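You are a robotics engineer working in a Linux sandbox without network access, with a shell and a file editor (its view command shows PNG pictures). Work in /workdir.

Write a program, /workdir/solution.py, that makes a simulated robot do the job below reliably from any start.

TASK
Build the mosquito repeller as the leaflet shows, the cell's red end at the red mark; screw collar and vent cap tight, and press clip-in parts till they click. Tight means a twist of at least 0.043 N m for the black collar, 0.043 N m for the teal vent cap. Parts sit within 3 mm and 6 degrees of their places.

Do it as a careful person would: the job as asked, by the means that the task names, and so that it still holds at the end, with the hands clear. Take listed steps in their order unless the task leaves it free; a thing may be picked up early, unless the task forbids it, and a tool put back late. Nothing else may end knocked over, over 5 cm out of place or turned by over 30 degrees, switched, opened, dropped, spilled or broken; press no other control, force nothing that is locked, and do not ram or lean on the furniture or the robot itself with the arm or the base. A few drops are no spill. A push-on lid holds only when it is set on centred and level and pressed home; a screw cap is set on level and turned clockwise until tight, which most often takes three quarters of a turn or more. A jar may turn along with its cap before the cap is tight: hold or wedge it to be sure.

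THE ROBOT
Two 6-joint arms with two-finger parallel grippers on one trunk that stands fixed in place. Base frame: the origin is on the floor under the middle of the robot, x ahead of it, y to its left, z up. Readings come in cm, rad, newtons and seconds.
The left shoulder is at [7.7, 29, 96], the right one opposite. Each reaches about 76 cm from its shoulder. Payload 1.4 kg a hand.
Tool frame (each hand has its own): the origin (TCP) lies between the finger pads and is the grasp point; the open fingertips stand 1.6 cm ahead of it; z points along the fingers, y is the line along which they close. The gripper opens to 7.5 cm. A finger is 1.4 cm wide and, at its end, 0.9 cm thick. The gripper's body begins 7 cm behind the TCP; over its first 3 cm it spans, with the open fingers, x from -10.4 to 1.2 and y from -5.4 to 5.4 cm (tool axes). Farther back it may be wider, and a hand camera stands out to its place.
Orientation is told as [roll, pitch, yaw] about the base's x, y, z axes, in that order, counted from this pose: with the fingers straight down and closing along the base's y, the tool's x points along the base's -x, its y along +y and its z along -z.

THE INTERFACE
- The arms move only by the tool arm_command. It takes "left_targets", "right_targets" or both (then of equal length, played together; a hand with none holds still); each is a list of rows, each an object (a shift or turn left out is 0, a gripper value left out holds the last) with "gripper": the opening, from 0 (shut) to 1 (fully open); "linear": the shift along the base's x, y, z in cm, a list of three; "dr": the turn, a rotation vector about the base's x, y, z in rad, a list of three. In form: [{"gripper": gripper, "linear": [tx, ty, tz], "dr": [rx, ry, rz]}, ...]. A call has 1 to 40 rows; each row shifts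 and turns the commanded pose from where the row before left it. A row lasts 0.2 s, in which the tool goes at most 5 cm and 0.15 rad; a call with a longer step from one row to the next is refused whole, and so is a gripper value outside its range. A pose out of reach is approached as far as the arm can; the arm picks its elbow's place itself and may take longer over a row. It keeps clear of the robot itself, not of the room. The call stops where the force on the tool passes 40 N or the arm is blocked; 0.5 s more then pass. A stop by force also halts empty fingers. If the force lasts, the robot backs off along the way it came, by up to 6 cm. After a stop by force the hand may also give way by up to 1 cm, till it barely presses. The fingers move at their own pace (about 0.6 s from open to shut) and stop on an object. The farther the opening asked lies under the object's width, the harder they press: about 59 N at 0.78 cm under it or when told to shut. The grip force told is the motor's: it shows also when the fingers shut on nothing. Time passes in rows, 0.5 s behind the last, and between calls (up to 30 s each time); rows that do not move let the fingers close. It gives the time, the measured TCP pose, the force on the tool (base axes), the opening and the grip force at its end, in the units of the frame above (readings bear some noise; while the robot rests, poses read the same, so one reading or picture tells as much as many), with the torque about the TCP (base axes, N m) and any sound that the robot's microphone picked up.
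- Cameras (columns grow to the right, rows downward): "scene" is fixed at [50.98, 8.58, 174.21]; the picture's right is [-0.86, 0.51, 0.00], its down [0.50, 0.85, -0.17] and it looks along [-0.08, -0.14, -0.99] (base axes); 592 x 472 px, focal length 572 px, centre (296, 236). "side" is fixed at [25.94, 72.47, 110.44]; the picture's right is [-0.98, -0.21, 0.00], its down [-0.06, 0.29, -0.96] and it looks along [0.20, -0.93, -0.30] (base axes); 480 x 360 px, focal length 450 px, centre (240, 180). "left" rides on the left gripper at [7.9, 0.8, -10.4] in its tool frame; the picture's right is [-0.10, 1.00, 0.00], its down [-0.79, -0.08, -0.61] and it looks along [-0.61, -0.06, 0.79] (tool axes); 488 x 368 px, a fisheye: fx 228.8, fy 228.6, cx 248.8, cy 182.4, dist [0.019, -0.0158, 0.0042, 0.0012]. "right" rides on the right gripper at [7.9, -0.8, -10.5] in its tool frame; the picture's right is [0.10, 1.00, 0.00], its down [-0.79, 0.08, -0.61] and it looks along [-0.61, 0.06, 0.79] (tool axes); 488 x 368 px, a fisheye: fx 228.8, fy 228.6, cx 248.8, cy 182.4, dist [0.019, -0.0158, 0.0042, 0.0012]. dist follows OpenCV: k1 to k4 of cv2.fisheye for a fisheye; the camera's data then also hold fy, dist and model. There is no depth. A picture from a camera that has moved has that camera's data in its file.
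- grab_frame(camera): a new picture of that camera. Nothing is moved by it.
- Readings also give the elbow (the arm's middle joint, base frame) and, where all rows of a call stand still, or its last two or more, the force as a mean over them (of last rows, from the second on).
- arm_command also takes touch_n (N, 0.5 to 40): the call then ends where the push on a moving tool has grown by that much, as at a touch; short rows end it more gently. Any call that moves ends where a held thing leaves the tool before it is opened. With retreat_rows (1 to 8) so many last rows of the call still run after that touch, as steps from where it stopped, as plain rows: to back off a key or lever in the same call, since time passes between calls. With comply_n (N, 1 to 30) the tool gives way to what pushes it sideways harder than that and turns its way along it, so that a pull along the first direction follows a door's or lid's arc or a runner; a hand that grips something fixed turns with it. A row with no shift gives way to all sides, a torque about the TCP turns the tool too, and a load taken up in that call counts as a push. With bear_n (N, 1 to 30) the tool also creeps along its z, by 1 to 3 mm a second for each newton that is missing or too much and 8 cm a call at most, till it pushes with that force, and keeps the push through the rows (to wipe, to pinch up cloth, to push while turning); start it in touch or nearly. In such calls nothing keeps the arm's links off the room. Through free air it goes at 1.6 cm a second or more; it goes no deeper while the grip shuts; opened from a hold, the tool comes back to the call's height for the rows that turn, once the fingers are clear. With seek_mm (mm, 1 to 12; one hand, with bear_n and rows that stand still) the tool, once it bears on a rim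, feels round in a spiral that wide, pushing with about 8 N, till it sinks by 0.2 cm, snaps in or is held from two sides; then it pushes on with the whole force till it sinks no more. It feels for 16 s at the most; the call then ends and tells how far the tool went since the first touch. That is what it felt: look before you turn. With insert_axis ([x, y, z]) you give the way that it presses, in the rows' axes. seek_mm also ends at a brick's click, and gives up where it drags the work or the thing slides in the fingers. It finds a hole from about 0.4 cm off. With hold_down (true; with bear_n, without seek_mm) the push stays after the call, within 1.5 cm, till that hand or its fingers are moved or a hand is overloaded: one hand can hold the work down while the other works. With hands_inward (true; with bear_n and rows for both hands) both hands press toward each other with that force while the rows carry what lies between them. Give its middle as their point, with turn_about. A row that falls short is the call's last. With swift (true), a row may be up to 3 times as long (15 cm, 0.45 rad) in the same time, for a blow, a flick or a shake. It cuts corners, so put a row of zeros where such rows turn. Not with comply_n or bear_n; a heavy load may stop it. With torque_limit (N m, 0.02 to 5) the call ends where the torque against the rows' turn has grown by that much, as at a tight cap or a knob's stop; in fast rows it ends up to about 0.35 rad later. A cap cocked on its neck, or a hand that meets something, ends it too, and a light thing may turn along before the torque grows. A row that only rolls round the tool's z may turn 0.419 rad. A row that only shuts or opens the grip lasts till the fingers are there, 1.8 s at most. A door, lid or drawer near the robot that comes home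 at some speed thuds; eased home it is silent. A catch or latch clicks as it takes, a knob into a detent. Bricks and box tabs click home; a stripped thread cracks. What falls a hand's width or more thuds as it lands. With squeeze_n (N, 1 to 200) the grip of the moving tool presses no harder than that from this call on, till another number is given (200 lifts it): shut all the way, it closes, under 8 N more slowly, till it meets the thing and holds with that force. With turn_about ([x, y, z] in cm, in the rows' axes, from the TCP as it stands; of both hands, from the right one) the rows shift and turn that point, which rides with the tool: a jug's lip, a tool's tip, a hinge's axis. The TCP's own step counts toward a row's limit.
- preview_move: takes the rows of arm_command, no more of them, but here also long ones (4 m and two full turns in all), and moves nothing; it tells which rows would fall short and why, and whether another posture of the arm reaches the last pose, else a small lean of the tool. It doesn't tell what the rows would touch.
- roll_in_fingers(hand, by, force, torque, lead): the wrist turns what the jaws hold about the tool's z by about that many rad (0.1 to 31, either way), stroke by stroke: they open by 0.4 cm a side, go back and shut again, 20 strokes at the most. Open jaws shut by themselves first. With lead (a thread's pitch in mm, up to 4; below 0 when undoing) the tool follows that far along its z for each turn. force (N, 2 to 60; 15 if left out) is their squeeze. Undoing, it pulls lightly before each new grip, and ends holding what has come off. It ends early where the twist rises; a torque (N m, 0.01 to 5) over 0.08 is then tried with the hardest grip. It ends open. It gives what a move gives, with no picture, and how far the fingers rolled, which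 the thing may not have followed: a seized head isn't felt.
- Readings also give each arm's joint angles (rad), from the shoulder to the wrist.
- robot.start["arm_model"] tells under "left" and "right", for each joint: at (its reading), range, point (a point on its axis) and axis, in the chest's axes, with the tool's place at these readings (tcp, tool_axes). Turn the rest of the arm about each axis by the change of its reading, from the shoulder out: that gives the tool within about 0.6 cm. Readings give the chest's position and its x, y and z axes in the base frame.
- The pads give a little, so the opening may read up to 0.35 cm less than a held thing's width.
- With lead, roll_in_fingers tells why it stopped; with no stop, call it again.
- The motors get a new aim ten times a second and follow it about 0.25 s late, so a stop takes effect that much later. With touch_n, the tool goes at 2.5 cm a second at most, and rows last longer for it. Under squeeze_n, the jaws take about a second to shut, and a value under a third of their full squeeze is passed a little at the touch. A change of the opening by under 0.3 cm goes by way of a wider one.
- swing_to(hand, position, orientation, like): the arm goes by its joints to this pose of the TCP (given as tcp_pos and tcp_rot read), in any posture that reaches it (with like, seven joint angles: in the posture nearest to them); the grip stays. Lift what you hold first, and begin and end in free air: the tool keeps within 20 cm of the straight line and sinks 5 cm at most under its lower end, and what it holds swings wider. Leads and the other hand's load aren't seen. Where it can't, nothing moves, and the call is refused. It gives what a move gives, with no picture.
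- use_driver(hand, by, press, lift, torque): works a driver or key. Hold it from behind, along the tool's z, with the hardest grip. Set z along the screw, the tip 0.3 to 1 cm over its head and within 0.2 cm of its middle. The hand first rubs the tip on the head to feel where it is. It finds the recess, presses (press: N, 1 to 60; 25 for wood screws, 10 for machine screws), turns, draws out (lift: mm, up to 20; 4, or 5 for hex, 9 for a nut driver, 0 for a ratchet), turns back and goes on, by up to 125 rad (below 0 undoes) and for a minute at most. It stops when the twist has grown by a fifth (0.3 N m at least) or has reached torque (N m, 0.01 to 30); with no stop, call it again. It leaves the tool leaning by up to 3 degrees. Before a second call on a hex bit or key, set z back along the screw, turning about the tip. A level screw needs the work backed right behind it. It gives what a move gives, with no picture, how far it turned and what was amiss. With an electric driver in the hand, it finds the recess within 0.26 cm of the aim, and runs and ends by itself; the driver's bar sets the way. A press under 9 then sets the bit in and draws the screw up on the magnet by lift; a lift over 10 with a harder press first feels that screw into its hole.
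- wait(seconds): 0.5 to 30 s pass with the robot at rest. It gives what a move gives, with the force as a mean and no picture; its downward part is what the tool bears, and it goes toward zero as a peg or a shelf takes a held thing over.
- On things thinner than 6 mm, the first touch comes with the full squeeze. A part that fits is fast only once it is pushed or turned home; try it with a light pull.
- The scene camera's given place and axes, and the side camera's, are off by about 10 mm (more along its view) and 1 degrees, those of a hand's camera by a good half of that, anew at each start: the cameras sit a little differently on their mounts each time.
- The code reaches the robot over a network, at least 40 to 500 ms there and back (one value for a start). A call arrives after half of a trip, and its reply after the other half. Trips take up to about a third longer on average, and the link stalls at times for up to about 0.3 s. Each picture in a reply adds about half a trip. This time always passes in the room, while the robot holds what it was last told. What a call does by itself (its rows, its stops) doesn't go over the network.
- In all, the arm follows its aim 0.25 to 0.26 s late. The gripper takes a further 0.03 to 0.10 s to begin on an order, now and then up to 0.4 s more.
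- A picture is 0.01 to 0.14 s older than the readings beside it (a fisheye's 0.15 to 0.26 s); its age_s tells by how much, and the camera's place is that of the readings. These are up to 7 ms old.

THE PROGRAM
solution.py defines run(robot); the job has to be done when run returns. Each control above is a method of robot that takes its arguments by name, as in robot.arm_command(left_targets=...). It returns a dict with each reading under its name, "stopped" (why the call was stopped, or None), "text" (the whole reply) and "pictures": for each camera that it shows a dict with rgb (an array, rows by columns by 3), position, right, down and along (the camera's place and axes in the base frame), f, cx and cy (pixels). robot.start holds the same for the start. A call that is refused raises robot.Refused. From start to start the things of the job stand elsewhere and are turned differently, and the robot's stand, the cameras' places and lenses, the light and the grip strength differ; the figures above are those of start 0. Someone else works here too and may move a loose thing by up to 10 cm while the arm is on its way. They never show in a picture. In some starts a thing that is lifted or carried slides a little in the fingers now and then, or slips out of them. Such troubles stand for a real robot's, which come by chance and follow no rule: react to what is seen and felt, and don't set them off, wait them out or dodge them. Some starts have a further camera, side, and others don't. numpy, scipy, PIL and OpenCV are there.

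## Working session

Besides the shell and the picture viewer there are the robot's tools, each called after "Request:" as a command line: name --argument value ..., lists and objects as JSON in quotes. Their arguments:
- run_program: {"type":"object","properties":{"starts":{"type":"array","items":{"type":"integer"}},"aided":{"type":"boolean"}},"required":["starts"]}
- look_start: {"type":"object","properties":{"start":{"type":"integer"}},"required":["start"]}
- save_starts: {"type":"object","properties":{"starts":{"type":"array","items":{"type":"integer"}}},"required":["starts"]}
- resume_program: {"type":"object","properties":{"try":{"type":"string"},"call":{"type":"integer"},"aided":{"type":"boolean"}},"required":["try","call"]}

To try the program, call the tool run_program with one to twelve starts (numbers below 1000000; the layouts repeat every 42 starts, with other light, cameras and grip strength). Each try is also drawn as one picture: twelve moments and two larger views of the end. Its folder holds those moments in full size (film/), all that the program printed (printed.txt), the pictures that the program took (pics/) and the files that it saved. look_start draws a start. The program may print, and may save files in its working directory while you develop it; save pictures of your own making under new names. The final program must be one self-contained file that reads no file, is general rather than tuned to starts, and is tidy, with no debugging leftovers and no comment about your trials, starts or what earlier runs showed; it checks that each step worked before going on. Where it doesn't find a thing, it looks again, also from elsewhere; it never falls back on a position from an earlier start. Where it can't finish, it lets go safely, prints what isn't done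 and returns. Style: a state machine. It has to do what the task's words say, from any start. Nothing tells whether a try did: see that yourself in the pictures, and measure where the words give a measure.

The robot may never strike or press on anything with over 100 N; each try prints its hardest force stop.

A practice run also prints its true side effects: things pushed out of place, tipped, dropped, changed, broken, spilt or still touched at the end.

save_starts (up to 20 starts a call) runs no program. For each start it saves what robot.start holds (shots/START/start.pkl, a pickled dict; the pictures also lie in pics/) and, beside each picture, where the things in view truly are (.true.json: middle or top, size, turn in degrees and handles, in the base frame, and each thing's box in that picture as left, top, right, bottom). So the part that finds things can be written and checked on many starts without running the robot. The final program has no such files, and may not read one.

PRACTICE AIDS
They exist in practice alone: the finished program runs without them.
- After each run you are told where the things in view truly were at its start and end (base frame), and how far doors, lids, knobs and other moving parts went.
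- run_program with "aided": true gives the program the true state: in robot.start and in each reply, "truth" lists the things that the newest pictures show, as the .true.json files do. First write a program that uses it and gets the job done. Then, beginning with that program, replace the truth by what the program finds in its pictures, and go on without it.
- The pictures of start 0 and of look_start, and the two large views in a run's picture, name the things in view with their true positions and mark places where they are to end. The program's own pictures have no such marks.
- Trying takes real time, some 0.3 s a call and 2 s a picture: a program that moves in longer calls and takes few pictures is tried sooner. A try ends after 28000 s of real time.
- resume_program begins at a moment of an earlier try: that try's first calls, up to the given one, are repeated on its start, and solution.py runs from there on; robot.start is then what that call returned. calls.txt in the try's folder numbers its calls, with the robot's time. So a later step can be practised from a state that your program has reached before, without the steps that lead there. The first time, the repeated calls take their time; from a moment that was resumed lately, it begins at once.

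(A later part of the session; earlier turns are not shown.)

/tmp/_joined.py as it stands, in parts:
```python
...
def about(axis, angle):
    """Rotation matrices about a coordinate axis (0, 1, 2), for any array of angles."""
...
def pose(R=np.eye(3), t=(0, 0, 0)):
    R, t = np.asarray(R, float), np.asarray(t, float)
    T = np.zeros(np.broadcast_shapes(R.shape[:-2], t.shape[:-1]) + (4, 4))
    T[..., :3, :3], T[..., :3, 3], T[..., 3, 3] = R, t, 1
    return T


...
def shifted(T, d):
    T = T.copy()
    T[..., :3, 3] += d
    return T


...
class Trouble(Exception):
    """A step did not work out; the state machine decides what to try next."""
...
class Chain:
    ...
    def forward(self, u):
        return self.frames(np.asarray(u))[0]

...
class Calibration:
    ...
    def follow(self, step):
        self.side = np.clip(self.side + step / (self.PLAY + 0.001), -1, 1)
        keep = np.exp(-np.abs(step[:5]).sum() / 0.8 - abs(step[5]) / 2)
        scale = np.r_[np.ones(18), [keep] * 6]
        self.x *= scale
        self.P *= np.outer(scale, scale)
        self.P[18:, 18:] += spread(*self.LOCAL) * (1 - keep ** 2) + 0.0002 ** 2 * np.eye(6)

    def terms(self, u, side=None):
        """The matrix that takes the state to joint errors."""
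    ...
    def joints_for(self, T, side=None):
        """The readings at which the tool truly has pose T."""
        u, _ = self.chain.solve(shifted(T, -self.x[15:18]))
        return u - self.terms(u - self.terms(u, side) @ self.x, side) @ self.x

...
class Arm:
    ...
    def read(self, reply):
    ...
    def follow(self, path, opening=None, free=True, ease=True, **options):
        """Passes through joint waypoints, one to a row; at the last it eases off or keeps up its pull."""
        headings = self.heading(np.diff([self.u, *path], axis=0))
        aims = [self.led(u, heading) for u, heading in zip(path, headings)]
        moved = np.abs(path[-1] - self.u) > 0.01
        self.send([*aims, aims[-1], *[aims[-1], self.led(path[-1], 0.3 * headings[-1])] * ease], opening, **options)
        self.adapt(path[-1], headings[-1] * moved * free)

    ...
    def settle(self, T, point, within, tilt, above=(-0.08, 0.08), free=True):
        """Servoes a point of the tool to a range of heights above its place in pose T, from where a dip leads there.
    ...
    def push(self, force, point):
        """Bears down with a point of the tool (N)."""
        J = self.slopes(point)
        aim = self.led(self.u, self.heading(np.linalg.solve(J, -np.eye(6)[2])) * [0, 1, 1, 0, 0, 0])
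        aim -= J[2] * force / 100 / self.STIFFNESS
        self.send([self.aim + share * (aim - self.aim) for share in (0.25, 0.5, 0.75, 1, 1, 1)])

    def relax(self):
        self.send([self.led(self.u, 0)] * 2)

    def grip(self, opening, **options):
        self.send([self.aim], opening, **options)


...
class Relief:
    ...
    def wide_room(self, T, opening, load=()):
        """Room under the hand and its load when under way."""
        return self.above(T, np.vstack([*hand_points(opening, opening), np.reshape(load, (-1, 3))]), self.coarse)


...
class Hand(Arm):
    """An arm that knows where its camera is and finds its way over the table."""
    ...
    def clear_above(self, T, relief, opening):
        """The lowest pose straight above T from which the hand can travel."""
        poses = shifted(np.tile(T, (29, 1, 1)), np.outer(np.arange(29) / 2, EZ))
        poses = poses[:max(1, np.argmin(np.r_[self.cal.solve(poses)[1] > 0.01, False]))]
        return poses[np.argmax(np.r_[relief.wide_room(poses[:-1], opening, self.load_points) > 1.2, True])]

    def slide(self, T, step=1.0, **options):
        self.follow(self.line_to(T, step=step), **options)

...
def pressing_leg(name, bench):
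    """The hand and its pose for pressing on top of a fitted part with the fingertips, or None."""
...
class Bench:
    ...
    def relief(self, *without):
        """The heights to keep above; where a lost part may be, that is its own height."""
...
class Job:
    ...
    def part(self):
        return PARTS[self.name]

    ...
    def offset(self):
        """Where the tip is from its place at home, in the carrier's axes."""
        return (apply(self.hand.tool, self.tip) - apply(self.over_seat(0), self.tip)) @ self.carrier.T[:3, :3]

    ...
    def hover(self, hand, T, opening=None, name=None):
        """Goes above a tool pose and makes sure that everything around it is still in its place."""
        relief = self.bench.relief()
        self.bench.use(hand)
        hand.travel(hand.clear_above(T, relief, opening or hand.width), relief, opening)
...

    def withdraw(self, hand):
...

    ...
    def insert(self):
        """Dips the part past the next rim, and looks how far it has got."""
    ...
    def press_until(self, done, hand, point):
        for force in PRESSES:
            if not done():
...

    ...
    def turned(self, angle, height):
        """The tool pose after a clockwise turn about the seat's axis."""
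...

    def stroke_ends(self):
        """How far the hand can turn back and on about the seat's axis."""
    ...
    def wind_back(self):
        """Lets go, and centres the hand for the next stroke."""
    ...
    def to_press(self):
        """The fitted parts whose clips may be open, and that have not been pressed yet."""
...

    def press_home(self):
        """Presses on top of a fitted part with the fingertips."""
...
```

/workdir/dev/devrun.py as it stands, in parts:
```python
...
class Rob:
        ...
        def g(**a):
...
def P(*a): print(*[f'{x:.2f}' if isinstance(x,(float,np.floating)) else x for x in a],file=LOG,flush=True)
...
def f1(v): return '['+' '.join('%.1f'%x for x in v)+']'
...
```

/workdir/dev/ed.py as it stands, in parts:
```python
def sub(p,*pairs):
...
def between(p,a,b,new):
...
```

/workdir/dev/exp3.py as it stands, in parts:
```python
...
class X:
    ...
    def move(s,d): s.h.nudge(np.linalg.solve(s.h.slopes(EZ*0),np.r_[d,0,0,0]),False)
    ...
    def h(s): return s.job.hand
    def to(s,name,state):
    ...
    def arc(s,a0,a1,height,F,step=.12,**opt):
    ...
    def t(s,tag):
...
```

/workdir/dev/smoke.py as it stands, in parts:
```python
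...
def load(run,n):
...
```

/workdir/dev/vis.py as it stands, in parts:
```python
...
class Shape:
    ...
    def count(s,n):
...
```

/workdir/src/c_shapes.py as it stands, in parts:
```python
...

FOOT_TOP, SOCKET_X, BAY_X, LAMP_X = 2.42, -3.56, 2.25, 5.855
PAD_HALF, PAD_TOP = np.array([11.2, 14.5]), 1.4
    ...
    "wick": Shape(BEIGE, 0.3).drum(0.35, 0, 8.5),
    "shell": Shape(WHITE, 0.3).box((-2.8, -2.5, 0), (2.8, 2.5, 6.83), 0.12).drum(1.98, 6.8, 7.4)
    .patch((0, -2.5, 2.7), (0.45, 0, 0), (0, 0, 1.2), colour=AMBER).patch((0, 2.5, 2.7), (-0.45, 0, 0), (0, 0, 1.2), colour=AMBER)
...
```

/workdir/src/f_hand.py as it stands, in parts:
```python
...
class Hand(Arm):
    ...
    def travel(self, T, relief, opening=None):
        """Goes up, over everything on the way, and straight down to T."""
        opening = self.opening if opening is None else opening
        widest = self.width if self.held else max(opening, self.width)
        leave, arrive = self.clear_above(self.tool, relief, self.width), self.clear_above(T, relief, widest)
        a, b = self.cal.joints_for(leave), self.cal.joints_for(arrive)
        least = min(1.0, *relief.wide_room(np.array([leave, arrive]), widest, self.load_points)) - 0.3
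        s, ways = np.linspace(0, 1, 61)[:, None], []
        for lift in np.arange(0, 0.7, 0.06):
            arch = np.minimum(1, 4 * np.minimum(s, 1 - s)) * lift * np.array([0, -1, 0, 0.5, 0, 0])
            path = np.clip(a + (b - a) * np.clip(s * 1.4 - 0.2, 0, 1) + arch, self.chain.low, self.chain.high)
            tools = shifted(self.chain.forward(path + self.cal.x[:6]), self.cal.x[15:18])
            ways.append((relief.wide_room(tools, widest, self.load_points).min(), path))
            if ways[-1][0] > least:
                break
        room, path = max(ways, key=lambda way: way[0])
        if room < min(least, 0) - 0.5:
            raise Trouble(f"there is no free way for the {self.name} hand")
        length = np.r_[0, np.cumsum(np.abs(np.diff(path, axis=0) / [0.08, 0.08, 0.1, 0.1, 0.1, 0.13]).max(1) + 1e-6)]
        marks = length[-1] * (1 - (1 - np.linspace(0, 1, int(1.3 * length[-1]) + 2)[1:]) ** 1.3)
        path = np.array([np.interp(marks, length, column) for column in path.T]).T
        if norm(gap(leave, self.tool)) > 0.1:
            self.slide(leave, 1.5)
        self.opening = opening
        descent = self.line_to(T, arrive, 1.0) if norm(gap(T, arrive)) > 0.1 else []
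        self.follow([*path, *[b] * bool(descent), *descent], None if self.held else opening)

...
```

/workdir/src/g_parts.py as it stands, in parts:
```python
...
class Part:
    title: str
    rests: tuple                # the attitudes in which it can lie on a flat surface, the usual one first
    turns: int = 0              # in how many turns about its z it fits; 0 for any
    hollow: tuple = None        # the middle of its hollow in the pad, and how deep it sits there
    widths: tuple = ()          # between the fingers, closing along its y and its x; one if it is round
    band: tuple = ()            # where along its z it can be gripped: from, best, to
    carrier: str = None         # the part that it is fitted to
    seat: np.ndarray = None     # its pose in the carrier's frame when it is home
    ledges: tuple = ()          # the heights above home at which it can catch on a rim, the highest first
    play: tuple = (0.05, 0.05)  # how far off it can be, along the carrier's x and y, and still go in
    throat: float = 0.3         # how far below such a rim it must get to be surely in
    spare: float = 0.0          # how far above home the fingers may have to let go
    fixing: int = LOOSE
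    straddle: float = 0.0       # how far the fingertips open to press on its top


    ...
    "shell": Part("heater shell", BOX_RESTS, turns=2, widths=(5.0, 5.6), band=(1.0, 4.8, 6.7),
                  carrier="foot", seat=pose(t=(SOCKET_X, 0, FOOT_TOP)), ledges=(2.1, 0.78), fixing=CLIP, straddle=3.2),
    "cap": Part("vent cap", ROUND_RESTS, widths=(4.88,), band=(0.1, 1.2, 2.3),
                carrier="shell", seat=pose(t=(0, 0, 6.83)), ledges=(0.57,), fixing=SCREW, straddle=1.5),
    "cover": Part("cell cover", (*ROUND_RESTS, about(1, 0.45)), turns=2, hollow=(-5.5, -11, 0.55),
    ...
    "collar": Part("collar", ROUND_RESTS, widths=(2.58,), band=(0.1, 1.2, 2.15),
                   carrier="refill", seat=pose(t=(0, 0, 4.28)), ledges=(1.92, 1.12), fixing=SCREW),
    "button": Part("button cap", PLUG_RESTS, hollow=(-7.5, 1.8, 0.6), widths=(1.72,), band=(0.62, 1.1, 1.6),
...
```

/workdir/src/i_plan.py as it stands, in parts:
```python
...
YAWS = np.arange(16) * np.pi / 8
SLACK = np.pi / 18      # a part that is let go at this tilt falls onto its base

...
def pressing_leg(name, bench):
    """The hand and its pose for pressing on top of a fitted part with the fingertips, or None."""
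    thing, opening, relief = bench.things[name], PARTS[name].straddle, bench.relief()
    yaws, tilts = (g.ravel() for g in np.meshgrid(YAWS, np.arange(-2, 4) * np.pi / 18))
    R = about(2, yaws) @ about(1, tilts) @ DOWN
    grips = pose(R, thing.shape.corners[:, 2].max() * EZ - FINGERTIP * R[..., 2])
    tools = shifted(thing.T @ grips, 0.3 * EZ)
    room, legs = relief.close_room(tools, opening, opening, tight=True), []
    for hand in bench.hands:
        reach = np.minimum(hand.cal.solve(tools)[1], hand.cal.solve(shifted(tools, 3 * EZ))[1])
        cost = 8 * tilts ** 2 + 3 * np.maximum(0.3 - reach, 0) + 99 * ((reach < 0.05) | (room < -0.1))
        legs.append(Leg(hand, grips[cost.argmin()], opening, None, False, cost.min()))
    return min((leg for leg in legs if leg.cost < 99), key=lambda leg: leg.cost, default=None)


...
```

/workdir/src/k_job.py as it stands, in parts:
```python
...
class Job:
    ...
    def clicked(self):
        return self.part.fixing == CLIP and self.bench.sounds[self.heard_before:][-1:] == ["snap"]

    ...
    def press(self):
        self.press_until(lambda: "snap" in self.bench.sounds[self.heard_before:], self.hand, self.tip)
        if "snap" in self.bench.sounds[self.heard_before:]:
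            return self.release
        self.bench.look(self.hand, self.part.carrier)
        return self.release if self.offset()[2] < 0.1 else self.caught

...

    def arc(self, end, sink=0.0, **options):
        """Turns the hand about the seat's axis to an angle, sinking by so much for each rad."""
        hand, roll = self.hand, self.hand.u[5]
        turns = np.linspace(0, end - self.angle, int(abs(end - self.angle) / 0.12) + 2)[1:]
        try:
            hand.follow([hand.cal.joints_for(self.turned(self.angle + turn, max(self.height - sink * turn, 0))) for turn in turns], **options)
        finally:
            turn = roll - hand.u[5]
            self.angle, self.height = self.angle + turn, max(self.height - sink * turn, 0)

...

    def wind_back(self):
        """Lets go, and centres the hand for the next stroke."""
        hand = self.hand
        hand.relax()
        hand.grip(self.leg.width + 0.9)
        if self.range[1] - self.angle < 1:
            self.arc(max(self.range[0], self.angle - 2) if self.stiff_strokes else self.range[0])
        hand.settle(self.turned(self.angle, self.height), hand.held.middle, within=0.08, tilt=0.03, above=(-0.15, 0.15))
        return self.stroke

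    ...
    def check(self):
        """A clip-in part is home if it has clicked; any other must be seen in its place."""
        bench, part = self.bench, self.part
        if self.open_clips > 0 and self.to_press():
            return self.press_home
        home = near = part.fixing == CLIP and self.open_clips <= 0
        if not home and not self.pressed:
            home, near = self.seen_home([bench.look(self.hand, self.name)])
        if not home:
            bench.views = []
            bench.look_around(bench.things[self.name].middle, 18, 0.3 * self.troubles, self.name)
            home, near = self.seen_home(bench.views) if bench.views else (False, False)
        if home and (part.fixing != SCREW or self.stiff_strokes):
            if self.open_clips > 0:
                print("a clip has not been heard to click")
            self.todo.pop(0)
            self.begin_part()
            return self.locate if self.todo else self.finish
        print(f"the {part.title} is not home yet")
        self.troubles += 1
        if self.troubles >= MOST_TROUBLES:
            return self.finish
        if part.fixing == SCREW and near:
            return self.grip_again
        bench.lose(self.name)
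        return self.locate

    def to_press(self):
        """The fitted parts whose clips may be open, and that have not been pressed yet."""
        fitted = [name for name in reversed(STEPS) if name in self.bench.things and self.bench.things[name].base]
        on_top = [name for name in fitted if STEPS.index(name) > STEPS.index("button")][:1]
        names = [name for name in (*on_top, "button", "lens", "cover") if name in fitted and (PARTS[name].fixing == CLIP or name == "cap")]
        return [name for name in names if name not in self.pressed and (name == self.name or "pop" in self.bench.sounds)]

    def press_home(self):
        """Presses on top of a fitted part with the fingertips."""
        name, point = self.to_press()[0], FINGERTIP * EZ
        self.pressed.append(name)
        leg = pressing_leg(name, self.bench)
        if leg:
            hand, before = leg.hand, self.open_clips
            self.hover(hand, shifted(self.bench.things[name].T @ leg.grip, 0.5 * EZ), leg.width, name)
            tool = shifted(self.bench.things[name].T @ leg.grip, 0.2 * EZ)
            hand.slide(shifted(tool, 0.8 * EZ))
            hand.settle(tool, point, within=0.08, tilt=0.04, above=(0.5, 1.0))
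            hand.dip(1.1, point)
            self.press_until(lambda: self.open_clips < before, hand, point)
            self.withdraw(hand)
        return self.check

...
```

Request:
resume_program --try "runs/029_start288" --call 190 --aided true

```text
start 288: the program ran to its end; ended at 532 s after 67 calls; force stops 0; side effects: none; picture: runs/035_start288/film.png
truly, at the start (base frame, cm): weighted heater foot middle [34.4, 18.7, 76.6], turned 85.0 degrees; green heater cell middle [39.8, -23.5, 77.1], turned -90.0 degrees; amber refill middle [41.0, -10.7, 79.1], turned -90.0 degrees; beige wick middle [41.0, -17.0, 79.4], turned -90.0 degrees; teal cell cover middle [28.3, -23.5, 76.8], turned -90.0 degrees; white wick holder middle [29.7, 5.3, 75.7], turned -21.0 degrees; black collar middle [28.7, -18.1, 77.5], turned 62.0 degrees; white heater shell middle [41.0, -2.7, 80.1], turned -90.0 degrees; brown heating ring middle [33.8, -10.7, 77.1], turned -90.0 degrees; teal vent cap middle [26.6, -8.3, 77.6], turned -64.0 degrees; orange button cap middle [34.1, 7.3, 75.8], turned -165.0 degrees; green lamp lens middle [34.3, -30.2, 75.8], turned -73.0 degrees; mosquito repeller leaflet middle [56.5, -3.0, 88.3], turned -90.0 degrees; grey parts pad middle [33.8, -12.5, 75.7], turned -90.0 degrees
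truly, at the end (base frame, cm): weighted heater foot middle [34.4, 18.6, 76.6], turned 85.0 degrees; green heater cell middle [39.8, -23.5, 77.1], turned -90.0 degrees; amber refill middle [41.0, -10.7, 79.1], turned -90.0 degrees; beige wick middle [41.0, -17.0, 79.4], turned -90.0 degrees; teal cell cover middle [28.3, -23.5, 76.8], turned -90.0 degrees; white wick holder middle [29.7, 5.3, 75.7], turned -21.0 degrees; black collar middle [28.7, -18.1, 77.5], turned 62.0 degrees; white heater shell middle [34.1, 15.0, 81.2], turned -95.0 degrees; brown heating ring middle [34.1, 15.0, 85.0], turned 86.0 degrees; teal vent cap middle [34.1, 15.0, 85.5], turned 59.0 degrees; orange button cap middle [34.1, 7.3, 75.8], turned -165.0 degrees; green lamp lens middle [34.3, -30.2, 75.8], turned -73.0 degrees; mosquito repeller leaflet middle [56.5, -3.0, 88.3], turned -90.0 degrees; grey parts pad middle [33.8, -12.5, 75.7], turned -90.0 degrees
   !!  heard: pop
SCREW #194 [-0.1 0.3 3.8] r0.9/1.1 err [0.3 0.3 -0.7] t1 -3.61 -0.01 z9.7-12.1 t0 y154
turn [1.9 -2.5 4.8] z887.6 s [34.1, 15.1, 81.1] t0 y-95 c [34.1, 15.1, 85.8] t0 y-178 f85 M0.07 pop
turn [-1.5 -3.3 4.5] z887.4 s [34.1, 15.1, 81.1] t0 y-95 c [34.1, 15.1, 85.8] t0 y125 f85 M0.04 pop
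turn [1.6 -1.7 2.8] z885.7 s [34.1, 15.0, 81.1] t0 y-95 c [34.1, 15.0, 85.7] t0 y11 f85 M0.09 pop
turn [-2.3 -3.2 2.8] z885.6 s [34.1, 15.0, 81.1] t0 y-95 c [34.1, 15.0, 85.6] t0 y-104 f85 M0.11 pop
turn [2.2 -1.6 0.8] z883.7 s [34.1, 15.0, 81.1] t0 y-95 c [34.1, 15.0, 85.5] t0 y141 f85 M0.04 pop
turn [6.1 -10.5 1.2] z884.0 s [34.1, 15.0, 81.1] t0 y-95 c [34.1, 15.0, 85.4] t0 y59 f85 M0.20 pop
turn [1.1 30.1 1.0] z883.8 s [34.1, 15.0, 81.1] t0 y-95 c [34.1, 15.0, 85.4] t0 y59 f85 M0.10 pop
turn [42.4 10.2 -3.5] z879.0 s [34.0, 15.3, 81.3] t4 y-95 c [33.8, 15.5, 85.6] t4 y59 f85 M0.12 pop
grip 5.58 z843.9 s [34.1, 15.0, 81.2] t1 y-95 c [34.1, 14.9, 85.5] t1 y59 f85 M-0.03 pop
open z843.9 s [34.1, 15.0, 81.2] t0 y-95 c [34.1, 15.0, 85.5] t0 y59 f85 M0.02 pop
up z895.5 s [34.1, 15.0, 81.2] t0 y-95 c [34.1, 15.0, 85.5] t0 y59 f85 M-0.05 pop
```

```bash
cd /workdir/dev; cat > e1.py <<'EOF'
from ed import *
sub('g_parts',
('''    straddle: float = 0.0       # how far the fingertips open to press on its top
''','''    thread: float = 0.0         # how far it turns from the start of its thread until it is tight
    straddle: float = 0.0       # how far the fingertips open to press on its top
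'''),
('ledges=(2.1, 0.78), fixing=CLIP, straddle=3.2)','ledges=(2.1, 0.78), fixing=CLIP, straddle=5.5)'),
('ledges=(0.57,), fixing=SCREW, straddle=1.5)','ledges=(0.57,), fixing=SCREW, thread=3 * np.pi)'),
('ledges=(1.92, 1.12), fixing=SCREW)','ledges=(1.92, 1.12), fixing=SCREW, thread=4 * np.pi)'))
sub('i_plan',
('''    yaws, tilts = (g.ravel() for g in np.meshgrid(YAWS, np.arange(-2, 4) * np.pi / 18))
    R = about(2, yaws) @ about(1, tilts) @ DOWN
    grips = pose(R, thing.shape.corners[:, 2].max() * EZ - FINGERTIP * R[..., 2])
''','''    yaws, top = (SHELL_CORNERS, SHELL_TOP) if name == "shell" else (YAWS, thing.shape.corners[:, 2].max())
    yaws, tilts = (g.ravel() for g in np.meshgrid(yaws, np.arange(-2, 4) * np.pi / 18))
    R = about(2, yaws) @ about(1, tilts) @ DOWN
    grips = pose(R, top * EZ - FINGERTIP * R[..., 2])
'''),
('SLACK = np.pi','SHELL_CORNERS = np.arctan2([2.8, 2.8, -2.8, -2.8], [2.5, -2.5, 2.5, -2.5])     # yaws at which the fingertips stand on them\nSLACK = np.pi'))
sub('c_shapes',('FOOT_TOP, SOCKET_X, BAY_X, LAMP_X = 2.42, -3.56, 2.25, 5.855','FOOT_TOP, SOCKET_X, BAY_X, LAMP_X, SHELL_TOP = 2.42, -3.56, 2.25, 5.855, 6.83'),
('(2.8, 2.5, 6.83)','(2.8, 2.5, SHELL_TOP)'))
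sub('g_parts',('seat=pose(t=(0, 0, 6.83))','seat=pose(t=(0, 0, SHELL_TOP))'))
between('k_job','    def arc(self','    def wind_back(self)','''    def arc(self, end, step=0.12, sink=0.0, **options):
        """Turns the hand about the seat's axis to an angle, sinking by so much for each rad."""
        hand, roll = self.hand, self.hand.u[5]
        turns = np.linspace(0, end - self.angle, int(abs(end - self.angle) / step) + 2)[1:]
        try:
            hand.follow([hand.cal.joints_for(self.turned(self.angle + turn, max(self.height - sink * turn, 0))) for turn in turns], **options)
        finally:
            turn = roll - hand.u[5]
            self.angle, self.height = self.angle + turn, max(self.height - sink * turn, 0)

    def screw(self):
        self.angle, self.height = 0.0, np.clip(self.offset()[2] - 0.15, 0, self.part.ledges[-1])
        self.range, self.stiff_strokes = self.stroke_ends(), 0
        return self.stroke if self.range[1] > 0.6 else self.wind_back

    def stroke(self):
        """Turns the part on, slowly near the thread's end, with a grip so light that it slips well past tight."""
        hand, stiff = self.hand, False
        hand.grip(0, squeeze_n=100 * SLIPPING_TWIST / (FINGER_FRICTION * self.leg.width))
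        if abs(hand.width - self.leg.width) > 0.3:
            raise Trouble(f"the {self.part.title} is not between the fingers")
        while not stiff and self.range[1] - self.angle > 0.25:
            start, easy = self.angle, self.part.thread - 0.6 - self.screwed
            turn, step = (min(easy, 1.5), 0.12) if easy > 0.4 and not self.stiff_strokes else (0.4, 0.05)
            try:
                self.arc(min(start + turn, self.range[1]), step, SINK_PER_RAD, free=False, ease=False, torque_limit=1.5 * TIGHT)
                stiff = hand.twist > SLIPPING_TWIST or self.angle - start < 0.1
            except Stopped as stop:
                if "torque" not in str(stop):
                    break
                stiff = True
            self.screwed += self.angle - start
            self.stiff_strokes = self.stiff_strokes + 1 if stiff else 0
        enough = 2 if self.screwed > self.part.thread - 0.6 else 4
        return self.release if self.stiff_strokes >= enough or self.screwed > self.part.thread + 4 else self.wind_back

''')
sub('k_job',('''        if self.range[1] - self.angle < 1:
            self.arc(max(self.range[0], self.angle - 2) if self.stiff_strokes else self.range[0])
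''','''        if self.range[1] - self.angle < 0.7:
            self.arc(max(self.range[0], self.angle - max(self.part.thread + 1 - self.screwed, 1.5)))
'''))
EOF
cat ed.py; python3 e1.py; cd ..; cat > solution.py <<'EOF'
import sys
sys.path.insert(0,'/workdir/dev')
from exp3 import *
def run(robot):
    x=X(robot,'029_start288/ck0190.pkl');job,b=x.job,x.b;h=x.h;b.sounds.clear()
    x.to('cap','check');x.t('tight')
    point=FINGERTIP*EZ
    for rep in range(4):
        if rep:
            job.hover(h,G,5.8);h.slide(shifted(G,.3*EZ));h.grip(0,squeeze_n=15);x.move([0,0,.4]);h.grip(5.8);job.withdraw(h);x.t('popped')
        else: G=b.things['cap'].T@job.leg.grip
        leg=pressing_leg('shell',b);n=len(b.sounds)
        job.hover(h,shifted(b.things['shell'].T@leg.grip,.5*EZ),leg.width,'shell')
        tool=shifted(b.things['shell'].T@leg.grip,.2*EZ)
        h.slide(shifted(tool,.8*EZ));h.settle(tool,point,within=.08,tilt=.04,above=(.5,1.));h.dip(1.1,point);x.t('dip')
        for f in PRESSES:
            if 'snap' not in b.sounds[n:]: h.push(f,point);x.t('push %d'%f)
        h.relax();x.t('relax');job.withdraw(h);x.t('off')
    print(open('log.txt').read())
EOF
```

```text
def sub(p,*pairs):
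    p='/workdir/src/'+p+'.py' if '/' not in p else p
    s=open(p).read()
    for a,b in pairs:
        assert s.count(a)==1,(p,a,s.count(a))
        s=s.replace(a,b)
    open(p,'w').write(s)
def between(p,a,b,new):
    p='/workdir/src/'+p+'.py' if '/' not in p else p
    s=open(p).read();i=s.index(a);j=s.index(b,i) if b else len(s);open(p,'w').write(s[:i]+new+s[j:])
```

Request:
resume_program --try "runs/029_start288" --call 190 --aided true

```text
start 288: the program ran to its end; ended at 619 s after 118 calls; force stops 0; side effects: none; picture: runs/036_start288/film.png
truly, at the start (base frame, cm): weighted heater foot middle [34.4, 18.7, 76.6], turned 85.0 degrees; green heater cell middle [39.8, -23.5, 77.1], turned -90.0 degrees; amber refill middle [41.0, -10.7, 79.1], turned -90.0 degrees; beige wick middle [41.0, -17.0, 79.4], turned -90.0 degrees; teal cell cover middle [28.3, -23.5, 76.8], turned -90.0 degrees; white wick holder middle [29.7, 5.3, 75.7], turned -21.0 degrees; black collar middle [28.7, -18.1, 77.5], turned 62.0 degrees; white heater shell middle [41.0, -2.7, 80.1], turned -90.0 degrees; brown heating ring middle [33.8, -10.7, 77.1], turned -90.0 degrees; teal vent cap middle [26.6, -8.3, 77.6], turned -64.0 degrees; orange button cap middle [34.1, 7.3, 75.8], turned -165.0 degrees; green lamp lens middle [34.3, -30.2, 75.8], turned -73.0 degrees; mosquito repeller leaflet middle [56.5, -3.0, 88.3], turned -90.0 degrees; grey parts pad middle [33.8, -12.5, 75.7], turned -90.0 degrees
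truly, at the end (base frame, cm): weighted heater foot middle [34.4, 18.6, 76.6], turned 85.0 degrees; green heater cell middle [39.8, -23.5, 77.1], turned -90.0 degrees; amber refill middle [41.0, -10.7, 79.1], turned -90.0 degrees; beige wick middle [41.0, -17.0, 79.4], turned -90.0 degrees; teal cell cover middle [28.3, -23.5, 76.8], turned -90.0 degrees; white wick holder middle [29.7, 5.3, 75.7], turned -21.0 degrees; black collar middle [28.7, -18.1, 77.5], turned 62.0 degrees; white heater shell middle [34.1, 15.1, 81.1], turned -95.0 degrees; brown heating ring middle [34.1, 15.1, 84.9], turned 86.0 degrees; teal vent cap middle [34.1, 15.1, 85.4], turned 59.0 degrees; orange button cap middle [34.1, 7.3, 75.8], turned -165.0 degrees; green lamp lens middle [34.3, -30.2, 75.8], turned -73.0 degrees; mosquito repeller leaflet middle [56.5, -3.0, 88.3], turned -90.0 degrees; grey parts pad middle [33.8, -12.5, 75.7], turned -90.0 degrees
   !!  heard: pop
SCREW #194 [-0.1 0.3 3.8] r0.9/1.1 err [0.3 0.3 -0.7] t1 -3.61 -0.01 z9.7-12.1 t0 y154
  twists 1.4:0.06 0.5:0.07 1.4:0.07 1.2:0.09 1.0:0.04 0.0:0.10 0.4:0.07 1.4:0.05 1.2:0.12 0.1:0.14 0.1:0.23 0.0:STOP
RELEASE #230 [0.6 0.2 1.2] r0.9/1.1 err [-0.2 -1.4 0.7] t1 -3.60 -0.11 z9.3-11.8 t1 y-26
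tight z891.8 s [34.1, 15.1, 81.2] t0 y-96 c [34.1, 15.1, 85.5] t0 y59 f85 M0.00 pop
dip z860.1 s [34.1, 15.1, 81.2] t0 y-96 c [34.1, 15.1, 85.5] t0 y59 f85 M-0.01 pop
   !!  heard: snap
push 8 z859.1 s [34.1, 15.1, 81.1] t0 y-96 c [34.1, 15.1, 85.4] t0 y59 f85 M0.04 pop snap
relax z859.9 s [34.1, 15.1, 81.1] t0 y-96 c [34.1, 15.1, 85.4] t0 y59 f85 M0.02 pop snap
off z900.2 s [34.1, 15.1, 81.1] t0 y-96 c [34.1, 15.1, 85.4] t0 y59 f85 M0.02 pop snap
   !!  heard: pop
popped z896.5 s [34.1, 15.1, 81.2] t0 y-95 c [34.1, 15.1, 85.5] t0 y59 f85 M-0.01 pop snap pop
   !!  heard: snap
dip z860.0 s [34.1, 15.1, 81.1] t0 y-95 c [34.1, 15.1, 85.4] t0 y59 f85 M0.02 snap pop snap
relax z860.4 s [34.1, 15.1, 81.1] t0 y-95 c [34.1, 15.1, 85.4] t0 y59 f85 M-0.03 snap pop snap
off z895.5 s [34.1, 15.1, 81.1] t0 y-95 c [34.1, 15.1, 85.4] t0 y59 f85 M-0.03 snap pop snap
   !!  heard: pop
popped z896.9 s [34.1, 15.1, 81.2] t0 y-95 c [34.1, 15.1, 85.5] t0 y59 f85 M0.01 pop snap pop
   !!  heard: snap
dip z860.4 s [34.1, 15.1, 81.1] t0 y-95 c [34.1, 15.1, 85.4] t0 y59 f85 M0.04 snap pop snap
relax z860.5 s [34.1, 15.1, 81.1] t0 y-95 c [34.1, 15.1, 85.4] t0 y59 f85 M0.03 snap pop snap
off z894.2 s [34.1, 15.1, 81.1] t0 y-95 c [34.1, 15.1, 85.4] t0 y59 f85 M0.00 snap pop snap
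   !!  heard: pop
popped z896.5 s [34.1, 15.1, 81.2] t0 y-95 c [34.1, 15.1, 85.5] t0 y59 f85 M0.00 pop snap pop
   !!  heard: snap
dip z860.2 s [34.1, 15.1, 81.1] t0 y-95 c [34.1, 15.1, 85.4] t0 y59 f85 M0.03 snap pop snap
relax z860.6 s [34.1, 15.1, 81.1] t0 y-95 c [34.1, 15.1, 85.4] t0 y59 f85 M0.01 snap pop snap
off z894.2 s [34.1, 15.1, 81.1] t0 y-95 c [34.1, 15.1, 85.4] t0 y59 f85 M-0.01 snap pop snap
```

```bash
cd /workdir/dev; cat > e1.py <<'EOF'
from ed import *
sub('k_job',
('''        return self.part.fixing == CLIP and self.bench.sounds[self.heard_before:][-1:] == ["snap"]''',
 '''        return self.part.fixing == CLIP and "snap" in self.bench.sounds[self.heard_before:]'''),
('''        self.press_until(lambda: "snap" in self.bench.sounds[self.heard_before:], self.hand, self.tip)
        if "snap" in self.bench.sounds[self.heard_before:]:
''','''        self.press_until(lambda: self.clicked, self.hand, self.tip)
        if self.clicked:
'''),
('''        hand, roll = self.hand, self.hand.u[5]
        turns =''','''        hand = self.hand
        turns ='''),
('''            turn = roll - hand.u[5]
''','''            turn = gap(self.turned(self.angle, 0), hand.tool)[5]
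'''),
('''        if self.open_clips > 0 and self.to_press():
            return self.press_home
''','''        if (self.open_clips > 0 or self.name == "cap" and not self.pressed) and self.to_press():
            return self.press_home
'''))
between('k_job','    def to_press(self)','    def press_home(self)','''    def to_press(self):
        """The fitted parts whose clips may be open, the likeliest first. Work on top of the shell tends to unclip it."""
        fitted = [name for name in reversed(STEPS) if name in self.bench.things and self.bench.things[name].base]
        covered = {"holder": "collar", "ring": "cap"}
        names = [name for name in fitted if PARTS[name].fixing == CLIP and covered.get(name) not in fitted]
        if "pop" not in self.bench.sounds:
            names = [name for name in names if name in (self.name, self.part.carrier)]
        if "snap" in self.bench.sounds:
            names.sort(key=lambda name: name != "shell")
        return sorted((name for name in names if self.pressed.count(name) < 2), key=self.pressed.count)

''')
EOF
python3 e1.py; cd ..; grep -n "no free way" -B6 -A3 runs/026_start89/log.txt | head -30 | cut -c1-150; ls runs/026_start89/ck* | tr '\n' ' '; cat dev/smoke.py
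```

```text
1-SURVEY #0
2-  search cover 1.15 [-0.2 -0.4 0.2] tilt 26/35 yaw 17/17.0
3-  search refill 0.37 [0.0 0.7 -0.0] tilt 90/90 yaw -173/-1.0
4-PICK #45 refill left stop tilt=20 6.78
5:there is no free way for the left hand
6-RECOVER #58
7-PUT_ASIDE #60
8:there is no free way for the left hand
9-RECOVER #60
10-PUT_ASIDE #62
11:there is no free way for the left hand
12-RECOVER #62
13-PUT_ASIDE #64
14:there is no free way for the left hand
15-RECOVER #64
16-PUT_ASIDE #66
17:there is no free way for the left hand
18-RECOVER #66
19-PUT_ASIDE #68
20:there is no free way for the left hand
21-RECOVER #68
22-PUT_ASIDE #70
23:there is no free way for the left hand
24-RECOVER #70
25-PUT_ASIDE #72
26:there is no free way for the left hand
27-SKIP refill
28-FINISH #74
29:there is no free way for the left hand
runs/026_start89/ck0000.pkl runs/026_start89/ck0026.pkl runs/026_start89/ck0045.pkl runs/026_start89/ck0058.pkl runs/026_start89/ck0060.pkl runs/026_start89/ck0062.pkl runs/026_start89/ck0064.pkl runs/026_start89/ck0066.pkl runs/026_start89/ck0068.pkl runs/026_start89/ck0070.pkl runs/026_start89/ck0072.pkl runs/026_start89/ck0074.pkl """runs states from a checkpoint on an ideal fake robot with a frozen picture: smoke.py RUN ckN state[,state..] [name]"""
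import sys,os;sys.path.insert(0,'/workdir/dev')
from devrun import *
import devrun as D
class Ideal:
    Refused=KeyboardInterrupt
    def __init__(s,pic): s.pic=pic;s.start={};s.say=''
    def rep(s):
        r={'stopped':None,'text':s.say,'clock':0}
        for h in s.hands:
            T=s.T[h.name];u=h.chain.solve(T)[0];rd=np.zeros(7);rd[Chain.REAL]=u*h.chain.sign+Chain.ZERO
            r.update({h.name+'_joint angles':rd,h.name+'_tcp_pos':T[:3,3],h.name+'_tcp_rot':Rotation.from_matrix(T[:3,:3]@DOWN).as_euler('xyz'),h.name+'_gripper_width':s.w[h.name],h.name+'_ft_torque':[0,0,.2]})
        return r
    def arm_command(s,**a):
        for h in s.hands:
            for row in a.get(h.name+'_targets',[]):
                s.T[h.name]=nudged(s.T[h.name],np.r_[row['linear'],row['dr']])
                if 'gripper' in row: s.w[h.name]=row['gripper']*7.5 or s.job.leg.width-.05
        return s.rep()
    def wait(s,**a): return s.rep()
    swing_to=wait
    def grab_frame(s,camera): return {**s.rep(),'pictures':{camera:s.pic}}
def load(run,n):
    os.makedirs('/tmp/smoke',exist_ok=True);os.chdir('/tmp/smoke');d=f'/workdir/runs/{run}/'
    k=max(f for f in glob.glob(d+'K*.pkl') if int(f[-8:-4])<=n);D.ROB=None;pic=unpack(Up(open(k,'rb')).load()[3])
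    r=Ideal(pic);job,state=begin(r,d+f'ck{n:04d}.pkl');D.LOG=sys.stdout;r.job=job;r.hands=job.bench.hands
    r.T={h.name:h.commanded for h in r.hands};r.w={h.name:h.width for h in r.hands};return job,state,r
if __name__=='__main__':
    for st in sys.argv[3].split(','):
        job,state,r=load(sys.argv[1],int(sys.argv[2]))
        if len(sys.argv)>4: exec(sys.argv[4])
        n=[0]
        def until(j,s): n[0]+=1;return n[0]>int(os.environ.get('N',4))
        drive(job,getattr(job,st),until)
```

```bash
cd /workdir/dev; export OMP_NUM_THREADS=1; cat > t43.py <<'EOF'
import sys;sys.path.insert(0,'/workdir/dev')
from smoke import *
job,state,r=load(sys.argv[1],int(sys.argv[2]));b=job.bench
_t=Hand.travel
def tr(h,T,relief,opening=None):
    w=h.width;leave,arrive=h.clear_above(h.tool,relief,w),h.clear_above(T,relief,w)
    a,c=h.cal.joints_for(leave),h.cal.joints_for(arrive)
    P('lost',b.lost,'\nfrom',f1(leave[:3,3]),f1(a*57),'to',f1(arrive[:3,3]),f1(c*57),'room',relief.wide_room(np.array([leave,arrive]),w,h.load_points))
    s=np.linspace(0,1,11)[:,None];path=a+(c-a)*s;tools=h.chain.forward(path+h.cal.x[:6])
    P(f1(relief.wide_room(tools,w,h.load_points)));P(np.round(tools[:,:3,3].T));P(f1(h.chain.low*57),f1(h.chain.high*57))
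    _t(h,T,relief,opening)
Hand.travel=tr
job.step(getattr(job,sys.argv[3]))
EOF
python3 t43.py 026_start89 62 put_aside >/dev/null; python3 t43.py 026_start89 62 set_down; python3 t43.py 029_start120 33 pick
```

```text
lost {} 
from [45.0 14.4 79.6] [-8.8 39.0 11.9 -54.7 -20.9 100.0] to [43.8 11.5 79.4] [-39.3 49.8 -7.7 -36.8 17.7 -69.7] room [1.7 1.5]
[2.4 1.3 0.3 -2.1 -2.3 -2.6 -0.9 -0.5 0.2 1.1 1.9]
[[45. 43. 42. 40. 40. 39. 40. 40. 41. 43. 44.]
 [14. 13. 13. 13. 13. 14. 14. 14. 14. 13. 11.]
 [80. 80. 79. 78. 78. 78. 78. 78. 79. 79. 80.]]
[-172.1 -87.5 -59.9 -177.1 -87.5 -117.4] [147.2 117.4 84.6 -2.0 87.5 117.4]
there is no free way for the left hand
lost {} 
from [39.5 -3.1 87.8] [38.9 40.3 -18.1 -30.5 6.9 34.1] to [27.4 -44.9 96.7] [-31.4 8.6 8.6 -17.1 0.0 0.0] room [ 2.3  20.02]
[3.7 4.3 7.4 7.7 9.0 14.1 16.5 18.6 19.3 19.9 20.4]
[[ 41.  43.  44.  44.  43.  42.  40.  38.  35.  32.  29.]
 [ -2.  -8. -13. -18. -23. -28. -32. -36. -40. -42. -44.]
 [ 89.  90.  91.  92.  93.  94.  95.  95.  96.  97.  97.]]
[-147.2 -87.5 -59.9 -177.1 -87.5 -117.4] [172.1 117.4 84.6 -2.0 87.5 117.4]
lost {} 
from [27.3 43.5 96.6] [31.3 8.6 9.0 -17.1 0.2 -0.2] to [40.3 -3.2 83.3] [-47.0 63.8 -51.3 -14.4 0.3 -45.4] room [19.98  5.28]
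[19.8 19.5 19.0 18.2 17.2 11.1 1.8 0.2 1.1 1.9 -1.6]
[[28. 32. 36. 39. 42. 45. 46. 47. 46. 44. 42.]
 [44. 42. 40. 36. 32. 27. 21. 15.  9.  3. -3.]
 [96. 96. 96. 95. 94. 93. 91. 90. 88. 86. 84.]]
[-172.1 -87.5 -59.9 -177.1 -87.5 -117.4] [147.2 117.4 84.6 -2.0 87.5 117.4]
there is no free way for the left hand
```

```bash
cd /workdir/dev; export OMP_NUM_THREADS=1; cat > e1.py <<'EOF'
from ed import *
sub('f_hand',
('''        s, ways = np.linspace(0, 1, 61)[:, None], []
        for lift in np.arange(0, 0.7, 0.06):
            arch = np.minimum(1, 4 * np.minimum(s, 1 - s)) * lift * np.array([0, -1, 0, 0.5, 0, 0])
            path = np.clip(a + (b - a) * np.clip(s * 1.4 - 0.2, 0, 1) + arch, self.chain.low, self.chain.high)
            tools = shifted(self.chain.forward(path + self.cal.x[:6]), self.cal.x[15:18])
''','''        s, ways = np.linspace(0, 1, 61)[:, None], []
        share, (error_a, error_b) = np.clip(s * 1.4 - 0.2, 0, 1), (self.cal.terms(u) @ self.cal.x for u in (a, b))
        for lift, elbow in product(np.arange(0, 0.7, 0.06), (0, 0.5, 1)):
            arch = np.minimum(1, 4 * np.minimum(s, 1 - s)) * lift * np.array([0, -1, elbow, 0.5 * (elbow < 1), 0, 0])
            path = np.clip(a + (b - a) * share + arch, self.chain.low, self.chain.high)
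            tools = shifted(self.chain.forward(path + error_a + (error_b - error_a) * share), self.cal.x[15:18])
'''))
EOF
python3 e1.py;  python3 t43.py 026_start89 62 set_down | tail -3; python3 t43.py 029_start120 33 pick | tail -3; cat /workdir/src/h_find.py
```

```text
 [80. 80. 79. 78. 78. 78. 78. 78. 79. 79. 80.]]
[-172.1 -87.5 -59.9 -177.1 -87.5 -117.4] [147.2 117.4 84.6 -2.0 87.5 117.4]
  #65 look l NOLOC [0.0 0.0 0.0 0.0 0.0 0.0] held 0.92 [-1.2 0.2 4.0 0.0 -0.6 -0.0]
[-172.1 -87.5 -59.9 -177.1 -87.5 -117.4] [147.2 117.4 84.6 -2.0 87.5 117.4]
  #37 look l NOLOC [0.0 0.0 0.0 0.0 0.0 0.0] shell 0.19 [-4.6 1.4 0.0 -0.1 -0.0 2.9]
no longer in its place: heater shell


# ---------------------------------------------------------------- finding parts

RESTING = spread(0.3, 0.3, 0.01, 0.002, 0.002, 0.2)
LEANING = spread(0.3, 0.3, 0.3, 0.2, 0.2, 0.2)


def over(platform, X, inset=0.0):
    """Which points lie over the pad or the foot."""
    return (np.abs((X[..., :2] - platform.T[:2, 3]) @ platform.T[:2, :2]) < platform.shape.corners[:, :2].max(0) - inset).all(-1)


def laid(shape, R, middle, level):
    """Poses with attitudes R, the shape's middle over given points and its lowest point at a level."""
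    T = pose(R, middle - R @ shape.middle)
    T[..., 2, 3] = level - (R[..., 2, :] @ shape.corners.T).min(-1)
    return T


def trust(view, X):
    return np.minimum(1.0, (22 / norm(X - view.eye, axis=-1)) ** 2)


class Search:
    """Looks for one part in some views: colour tells where, and edges tell exactly how it lies.

    The part may lie on the table or on a platform: the pad, or the foot with what is fitted to it.
    """

    def __init__(self, name, views, scene, platform=None):
        self.name, self.shape, self.part = name, SHAPES[name], PARTS[name]
        self.scene = [thing for thing in scene if thing.name != name]
        self.platform, self.on_foot = platform, platform and platform.name == "foot"
        self.top = FOOT_TOP if self.on_foot else PAD_TOP
        parts = [thing for thing in self.scene if thing.name in PARTS
                 and (platform not in (thing, thing.base) or not self.on_foot or thing.shape.colour == self.shape.colour)]
        leaflet = [thing for thing in scene if thing.name == "leaflet"]
        self.all = [(view, blanked, blanked.without(leaflet)) for view in views for blanked in [view.without(parts)]]
        self.near = self.all
        skin = self.shape.skin[self.shape.skin[:, 7] != UNKNOWN]
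        self.skin = skin[np.random.default_rng(0).permutation(len(skin))[:100]]

    def peaks(self, grid, count):
        """Where on the table the views agree that there is something of the part's colour."""
        level = np.where(over(self.platform, grid), self.top, 0)
        size = np.sort(np.ptp(self.shape.corners, axis=0))
        score = -1
        for height in (0.5 * size[0], min(2, 0.7 * np.ptp(self.shape.corners[:, 2]))):
            X = grid + (level + height)[..., None] * EZ
            votes, voters = 0, 0.2
            for _, _, view in self.all:
                uv, weight = view.project(X), trust(view, X)
                votes, voters = votes + weight * view.likeness(uv, self.shape.colour), voters + weight * view.shows(uv)
            score = np.maximum(score, votes / voters)
        score, peaks = cv2.GaussianBlur(score, (0, 0), 0.25 * size[1] / (grid[1, 0, 0] - grid[0, 0, 0])), []
        while len(peaks) < count and score.max() > (0 if peaks else -0.2):
            peaks.append(grid.reshape(-1, 3)[score.argmax()])
            score[norm(grid - peaks[-1], axis=-1) < self.shape.radius + 0.5] = -1
        return peaks

    def focus(self, point):
        order = np.argsort([norm(view.eye - point) + 99 * ~view.shows(view.project(point + 2 * EZ)) for _, view, _ in self.all])
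        self.near = [self.all[k] for k in order[:4]]

    def scores(self, poses, edges=1.0):
        """For many poses: how well skin colours and edges fit, on average over the views."""
        turn, shift = np.swapaxes(poses[:, :3, :3], 1, 2), poses[:, None, :3, 3]
        X, normals = self.skin[:, :3] @ turn + shift, self.skin[:, 3:6] @ turn
        total = weights = 0
        for _, view, coloured in self.near:
            facing = np.maximum(normals @ unit(view.eye - X[0].mean(0)), 0)
            score = 4 * (coloured.likeness(view.project(X), self.skin[:, 7].astype(int)) * facing) @ self.skin[:, 6] / self.skin[:, 6].sum()
            if edges:
                eyes = ((view.eye - shift) @ poses[:, :3, :3])[:, 0]
                points, along, _, _, _, shown = self.shape.outline(eyes, 1 + len(self.shape.edges) // 110)
                uv = view.project(points @ turn + shift)
                tangent = view.project((points + 0.05 * along) @ turn + shift) - uv
                score += 2 * edges * (view.edginess(uv, tangent) * shown).mean(1)
            total, weights = total + trust(view, X[0, 0]) * score, weights + trust(view, X[0, 0])
        return total / weights

    def climb(self, poses, starts, sigma, plan):
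        """A random search that narrows down; plan gives, for each round, tries and the weight of edges."""
        rng, best = np.random.default_rng(0), np.atleast_2d(starts)
        for k, (count, edges) in enumerate(plan):
            tries = np.vstack([best, best[rng.integers(len(best), size=count)] + rng.normal(size=(count, len(sigma))) * sigma * 0.6 ** k])
            scores = self.scores(poses(tries), edges)
            best = tries[np.argsort(-scores)[:max(3, count // 12)]]
        return scores.max(), poses(best)[0]

    def resting(self, rest, point, level, near):
        def poses(p):
            return laid(self.shape, about(2, p[:, 2]) @ rest, np.c_[p[:, :2], 0 * p[:, 0]], level)
        plain = self.part.turns == 0 and abs(rest[2, 2]) > 0.99
        starts = np.c_[np.tile(point[:2], (24, 1)), np.arange(24) * np.pi / 12]
        plan = [(40, 0), (30, 0), (20, 1)] if plain else [(240, 0), (120, 0), (80, 1), (50, 1), (40, 1)]
        return self.climb(poses, starts, np.array([near, near, 0.3]), plan)

    def guesses(self, peak):
        """Poses around a peak that fit: (score, pose, covariance, how odd it would be)."""
        near = 0.3 + 0.15 * self.shape.radius
        levels = [TABLE] * int(~over(self.platform, peak, 2 * near)) + [TABLE + self.top] * int(over(self.platform, peak, -2 * near))
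        found = [(*self.resting(rest, peak, level, near), RESTING, 0.06 * (k > 0) + 0.06 * (rest[2, 2] < -0.9))
                 for (k, rest), level in product(enumerate(self.part.rests), levels)]
        found.sort(key=lambda guess: guess[3] - guess[0])
        found = found[:3]
        by_rim = over(self.platform, peak, -self.shape.radius - 1) and not over(self.platform, peak, self.shape.radius)
        if self.on_foot or by_rim and self.name != "foot":
            def poses(p):
                R = Rotation.from_rotvec(p[:, 3:]).as_matrix()
                return pose(R, p[:, :3] - R @ self.shape.middle)
            for T in (found[0][1], laid(self.shape, self.part.rests[0], peak, TABLE + self.top - 0.8)):
                start = np.r_[apply(T, self.shape.middle), rotation_vector(T[:3, :3])]
                plan = [(300, 0), (200, 0), (120, 1), (80, 1), (60, 1)]
                found.append((*self.climb(poses, start, np.array([0.4] * 3 + [0.4, 0.4, 0.6]), plan), LEANING, 0.12))
        best = max(guess[0] for guess in found)
        return [(like, cov, odd + 0.06 * (cov is LEANING and like[2, 2] < -0.3))
                for score, T, cov, odd in found if score > best - 0.2 for like in self.lookalikes(T, cov is LEANING)]

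    def lookalikes(self, T, leaning):
        """Poses that fill nearly the same space."""
        turns = about(2, {"shell": [0, QUARTER], "refill": [0, QUARTER], "foot": [0, np.pi]}.get(self.name, [0]))
        if self.name != "cover" and (leaning or abs(T[2, 2]) < 0.2):
            turns = [*turns, *(INVERTED @ turns)]
        return [T @ pose(turn, self.shape.middle - turn @ self.shape.middle) for turn in turns]

    def trial(self, T, cov, odd):
        thing, views = Thing(self.name, T, cov, level=cov is not LEANING), [view for view, _, _ in self.near]
        edges = refine(thing, views, self.scene)
        return thing, edges, colour_match(thing, [view for _, _, view in self.near], self.scene), odd

    def rated(self, trials):
        """The trials' things with their ratings, best first."""
        most_edges, most_area = (max(1, *(trial[k][1] for trial in trials)) for k in (1, 2))
        for thing, edges, colour, odd in trials:
            thing.rating = 1.3 * (edges[0] - 0.35 * edges[1]) / most_edges + colour[0] / most_area - odd
        return sorted((trial[0] for trial in trials), key=lambda thing: -thing.rating)

    def run(self, grid):
        """Candidates over a grid of table points, best first."""
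        found = []
        if self.part.hollow and not self.on_foot:
            hollow = self.platform.T[:3, 3] + [*self.part.hollow[:2], 0]
            if norm(grid - hollow, axis=-1).min() < 1:
                self.focus(hollow)
                T = self.resting(self.part.rests[0], hollow, TABLE + PAD_TOP - self.part.hollow[2], 0.03)[1]
                found = self.rated([self.trial(T, spread(0.1, 0.1, 0.01, 0.005, 0.005, 0.2), -0.15)])
        for peak in self.peaks(grid, 3):
            if max((thing.rating for thing in found), default=0) > 0.7:
                break
            self.focus(peak)
            found += self.rated([self.trial(*guess) for guess in self.guesses(peak)])
        return sorted(found, key=lambda thing: -thing.rating)


def colour_match(thing, views, scene):
    """The summed likeness of a thing's visible skin, and that skin's area (px)."""
    skins = [(view, *view.skin(thing, scene)) for view in views]
    return np.sum([(view.likeness(uv, colours) @ area, area.sum()) for view, uv, colours, area in skins], 0)


def turned_to_tabs(ring, views):
    """The ring's pose with its x through the two silver tabs, which are bluer than the rest."""
    turns = about(2, np.arange(72) * np.pi / 72)
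    X = apply(ring.T, np.array([(r, y, 2.2) for r in (-1.15, -0.9, 0.9, 1.15) for y in (-0.08, 0.08)]) @ turns.transpose(0, 2, 1))
    score = np.zeros(len(turns))
    for view in views:
        if unit(view.eye - ring.middle) @ ring.T[:3, 2] > 0.3:
            uv = view.project(X)
            blue = view.sample(uv) @ [-1, 0, 1] / (view.sample(uv).sum(-1) + 10)
            shown = view.shows(uv)
            score += trust(view, ring.middle) ** 2 * ((blue - np.median(blue[shown]) if shown.any() else 0 * blue) * shown).sum(1)
    return ring.T @ pose(turns[score.argmax()])


def refine(thing, views, scene, reaches=(4, 3, 2, 2)):
    """Fits one thing to views that stay as they are."""
    if thing.name == "ring":
        prior = thing.cov
        adjust(views, [thing], [thing], scene, reaches[:2])
        thing.T, thing.cov = turned_to_tabs(thing, views), prior
    return adjust(views, [thing], [thing], scene, reaches)[thing.name]


def rating(thing, views, scene):
    """How well a thing fits the views as it stands: about 1 if it is there, below 0 if not."""
    matched, seen = adjust(views, [thing], [], scene, [2])[thing.name]
    likeness, area = colour_match(thing, views, scene)
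    return 1.3 * (matched - 0.35 * seen) / max(seen, 1) + likeness / max(area, 1)
```

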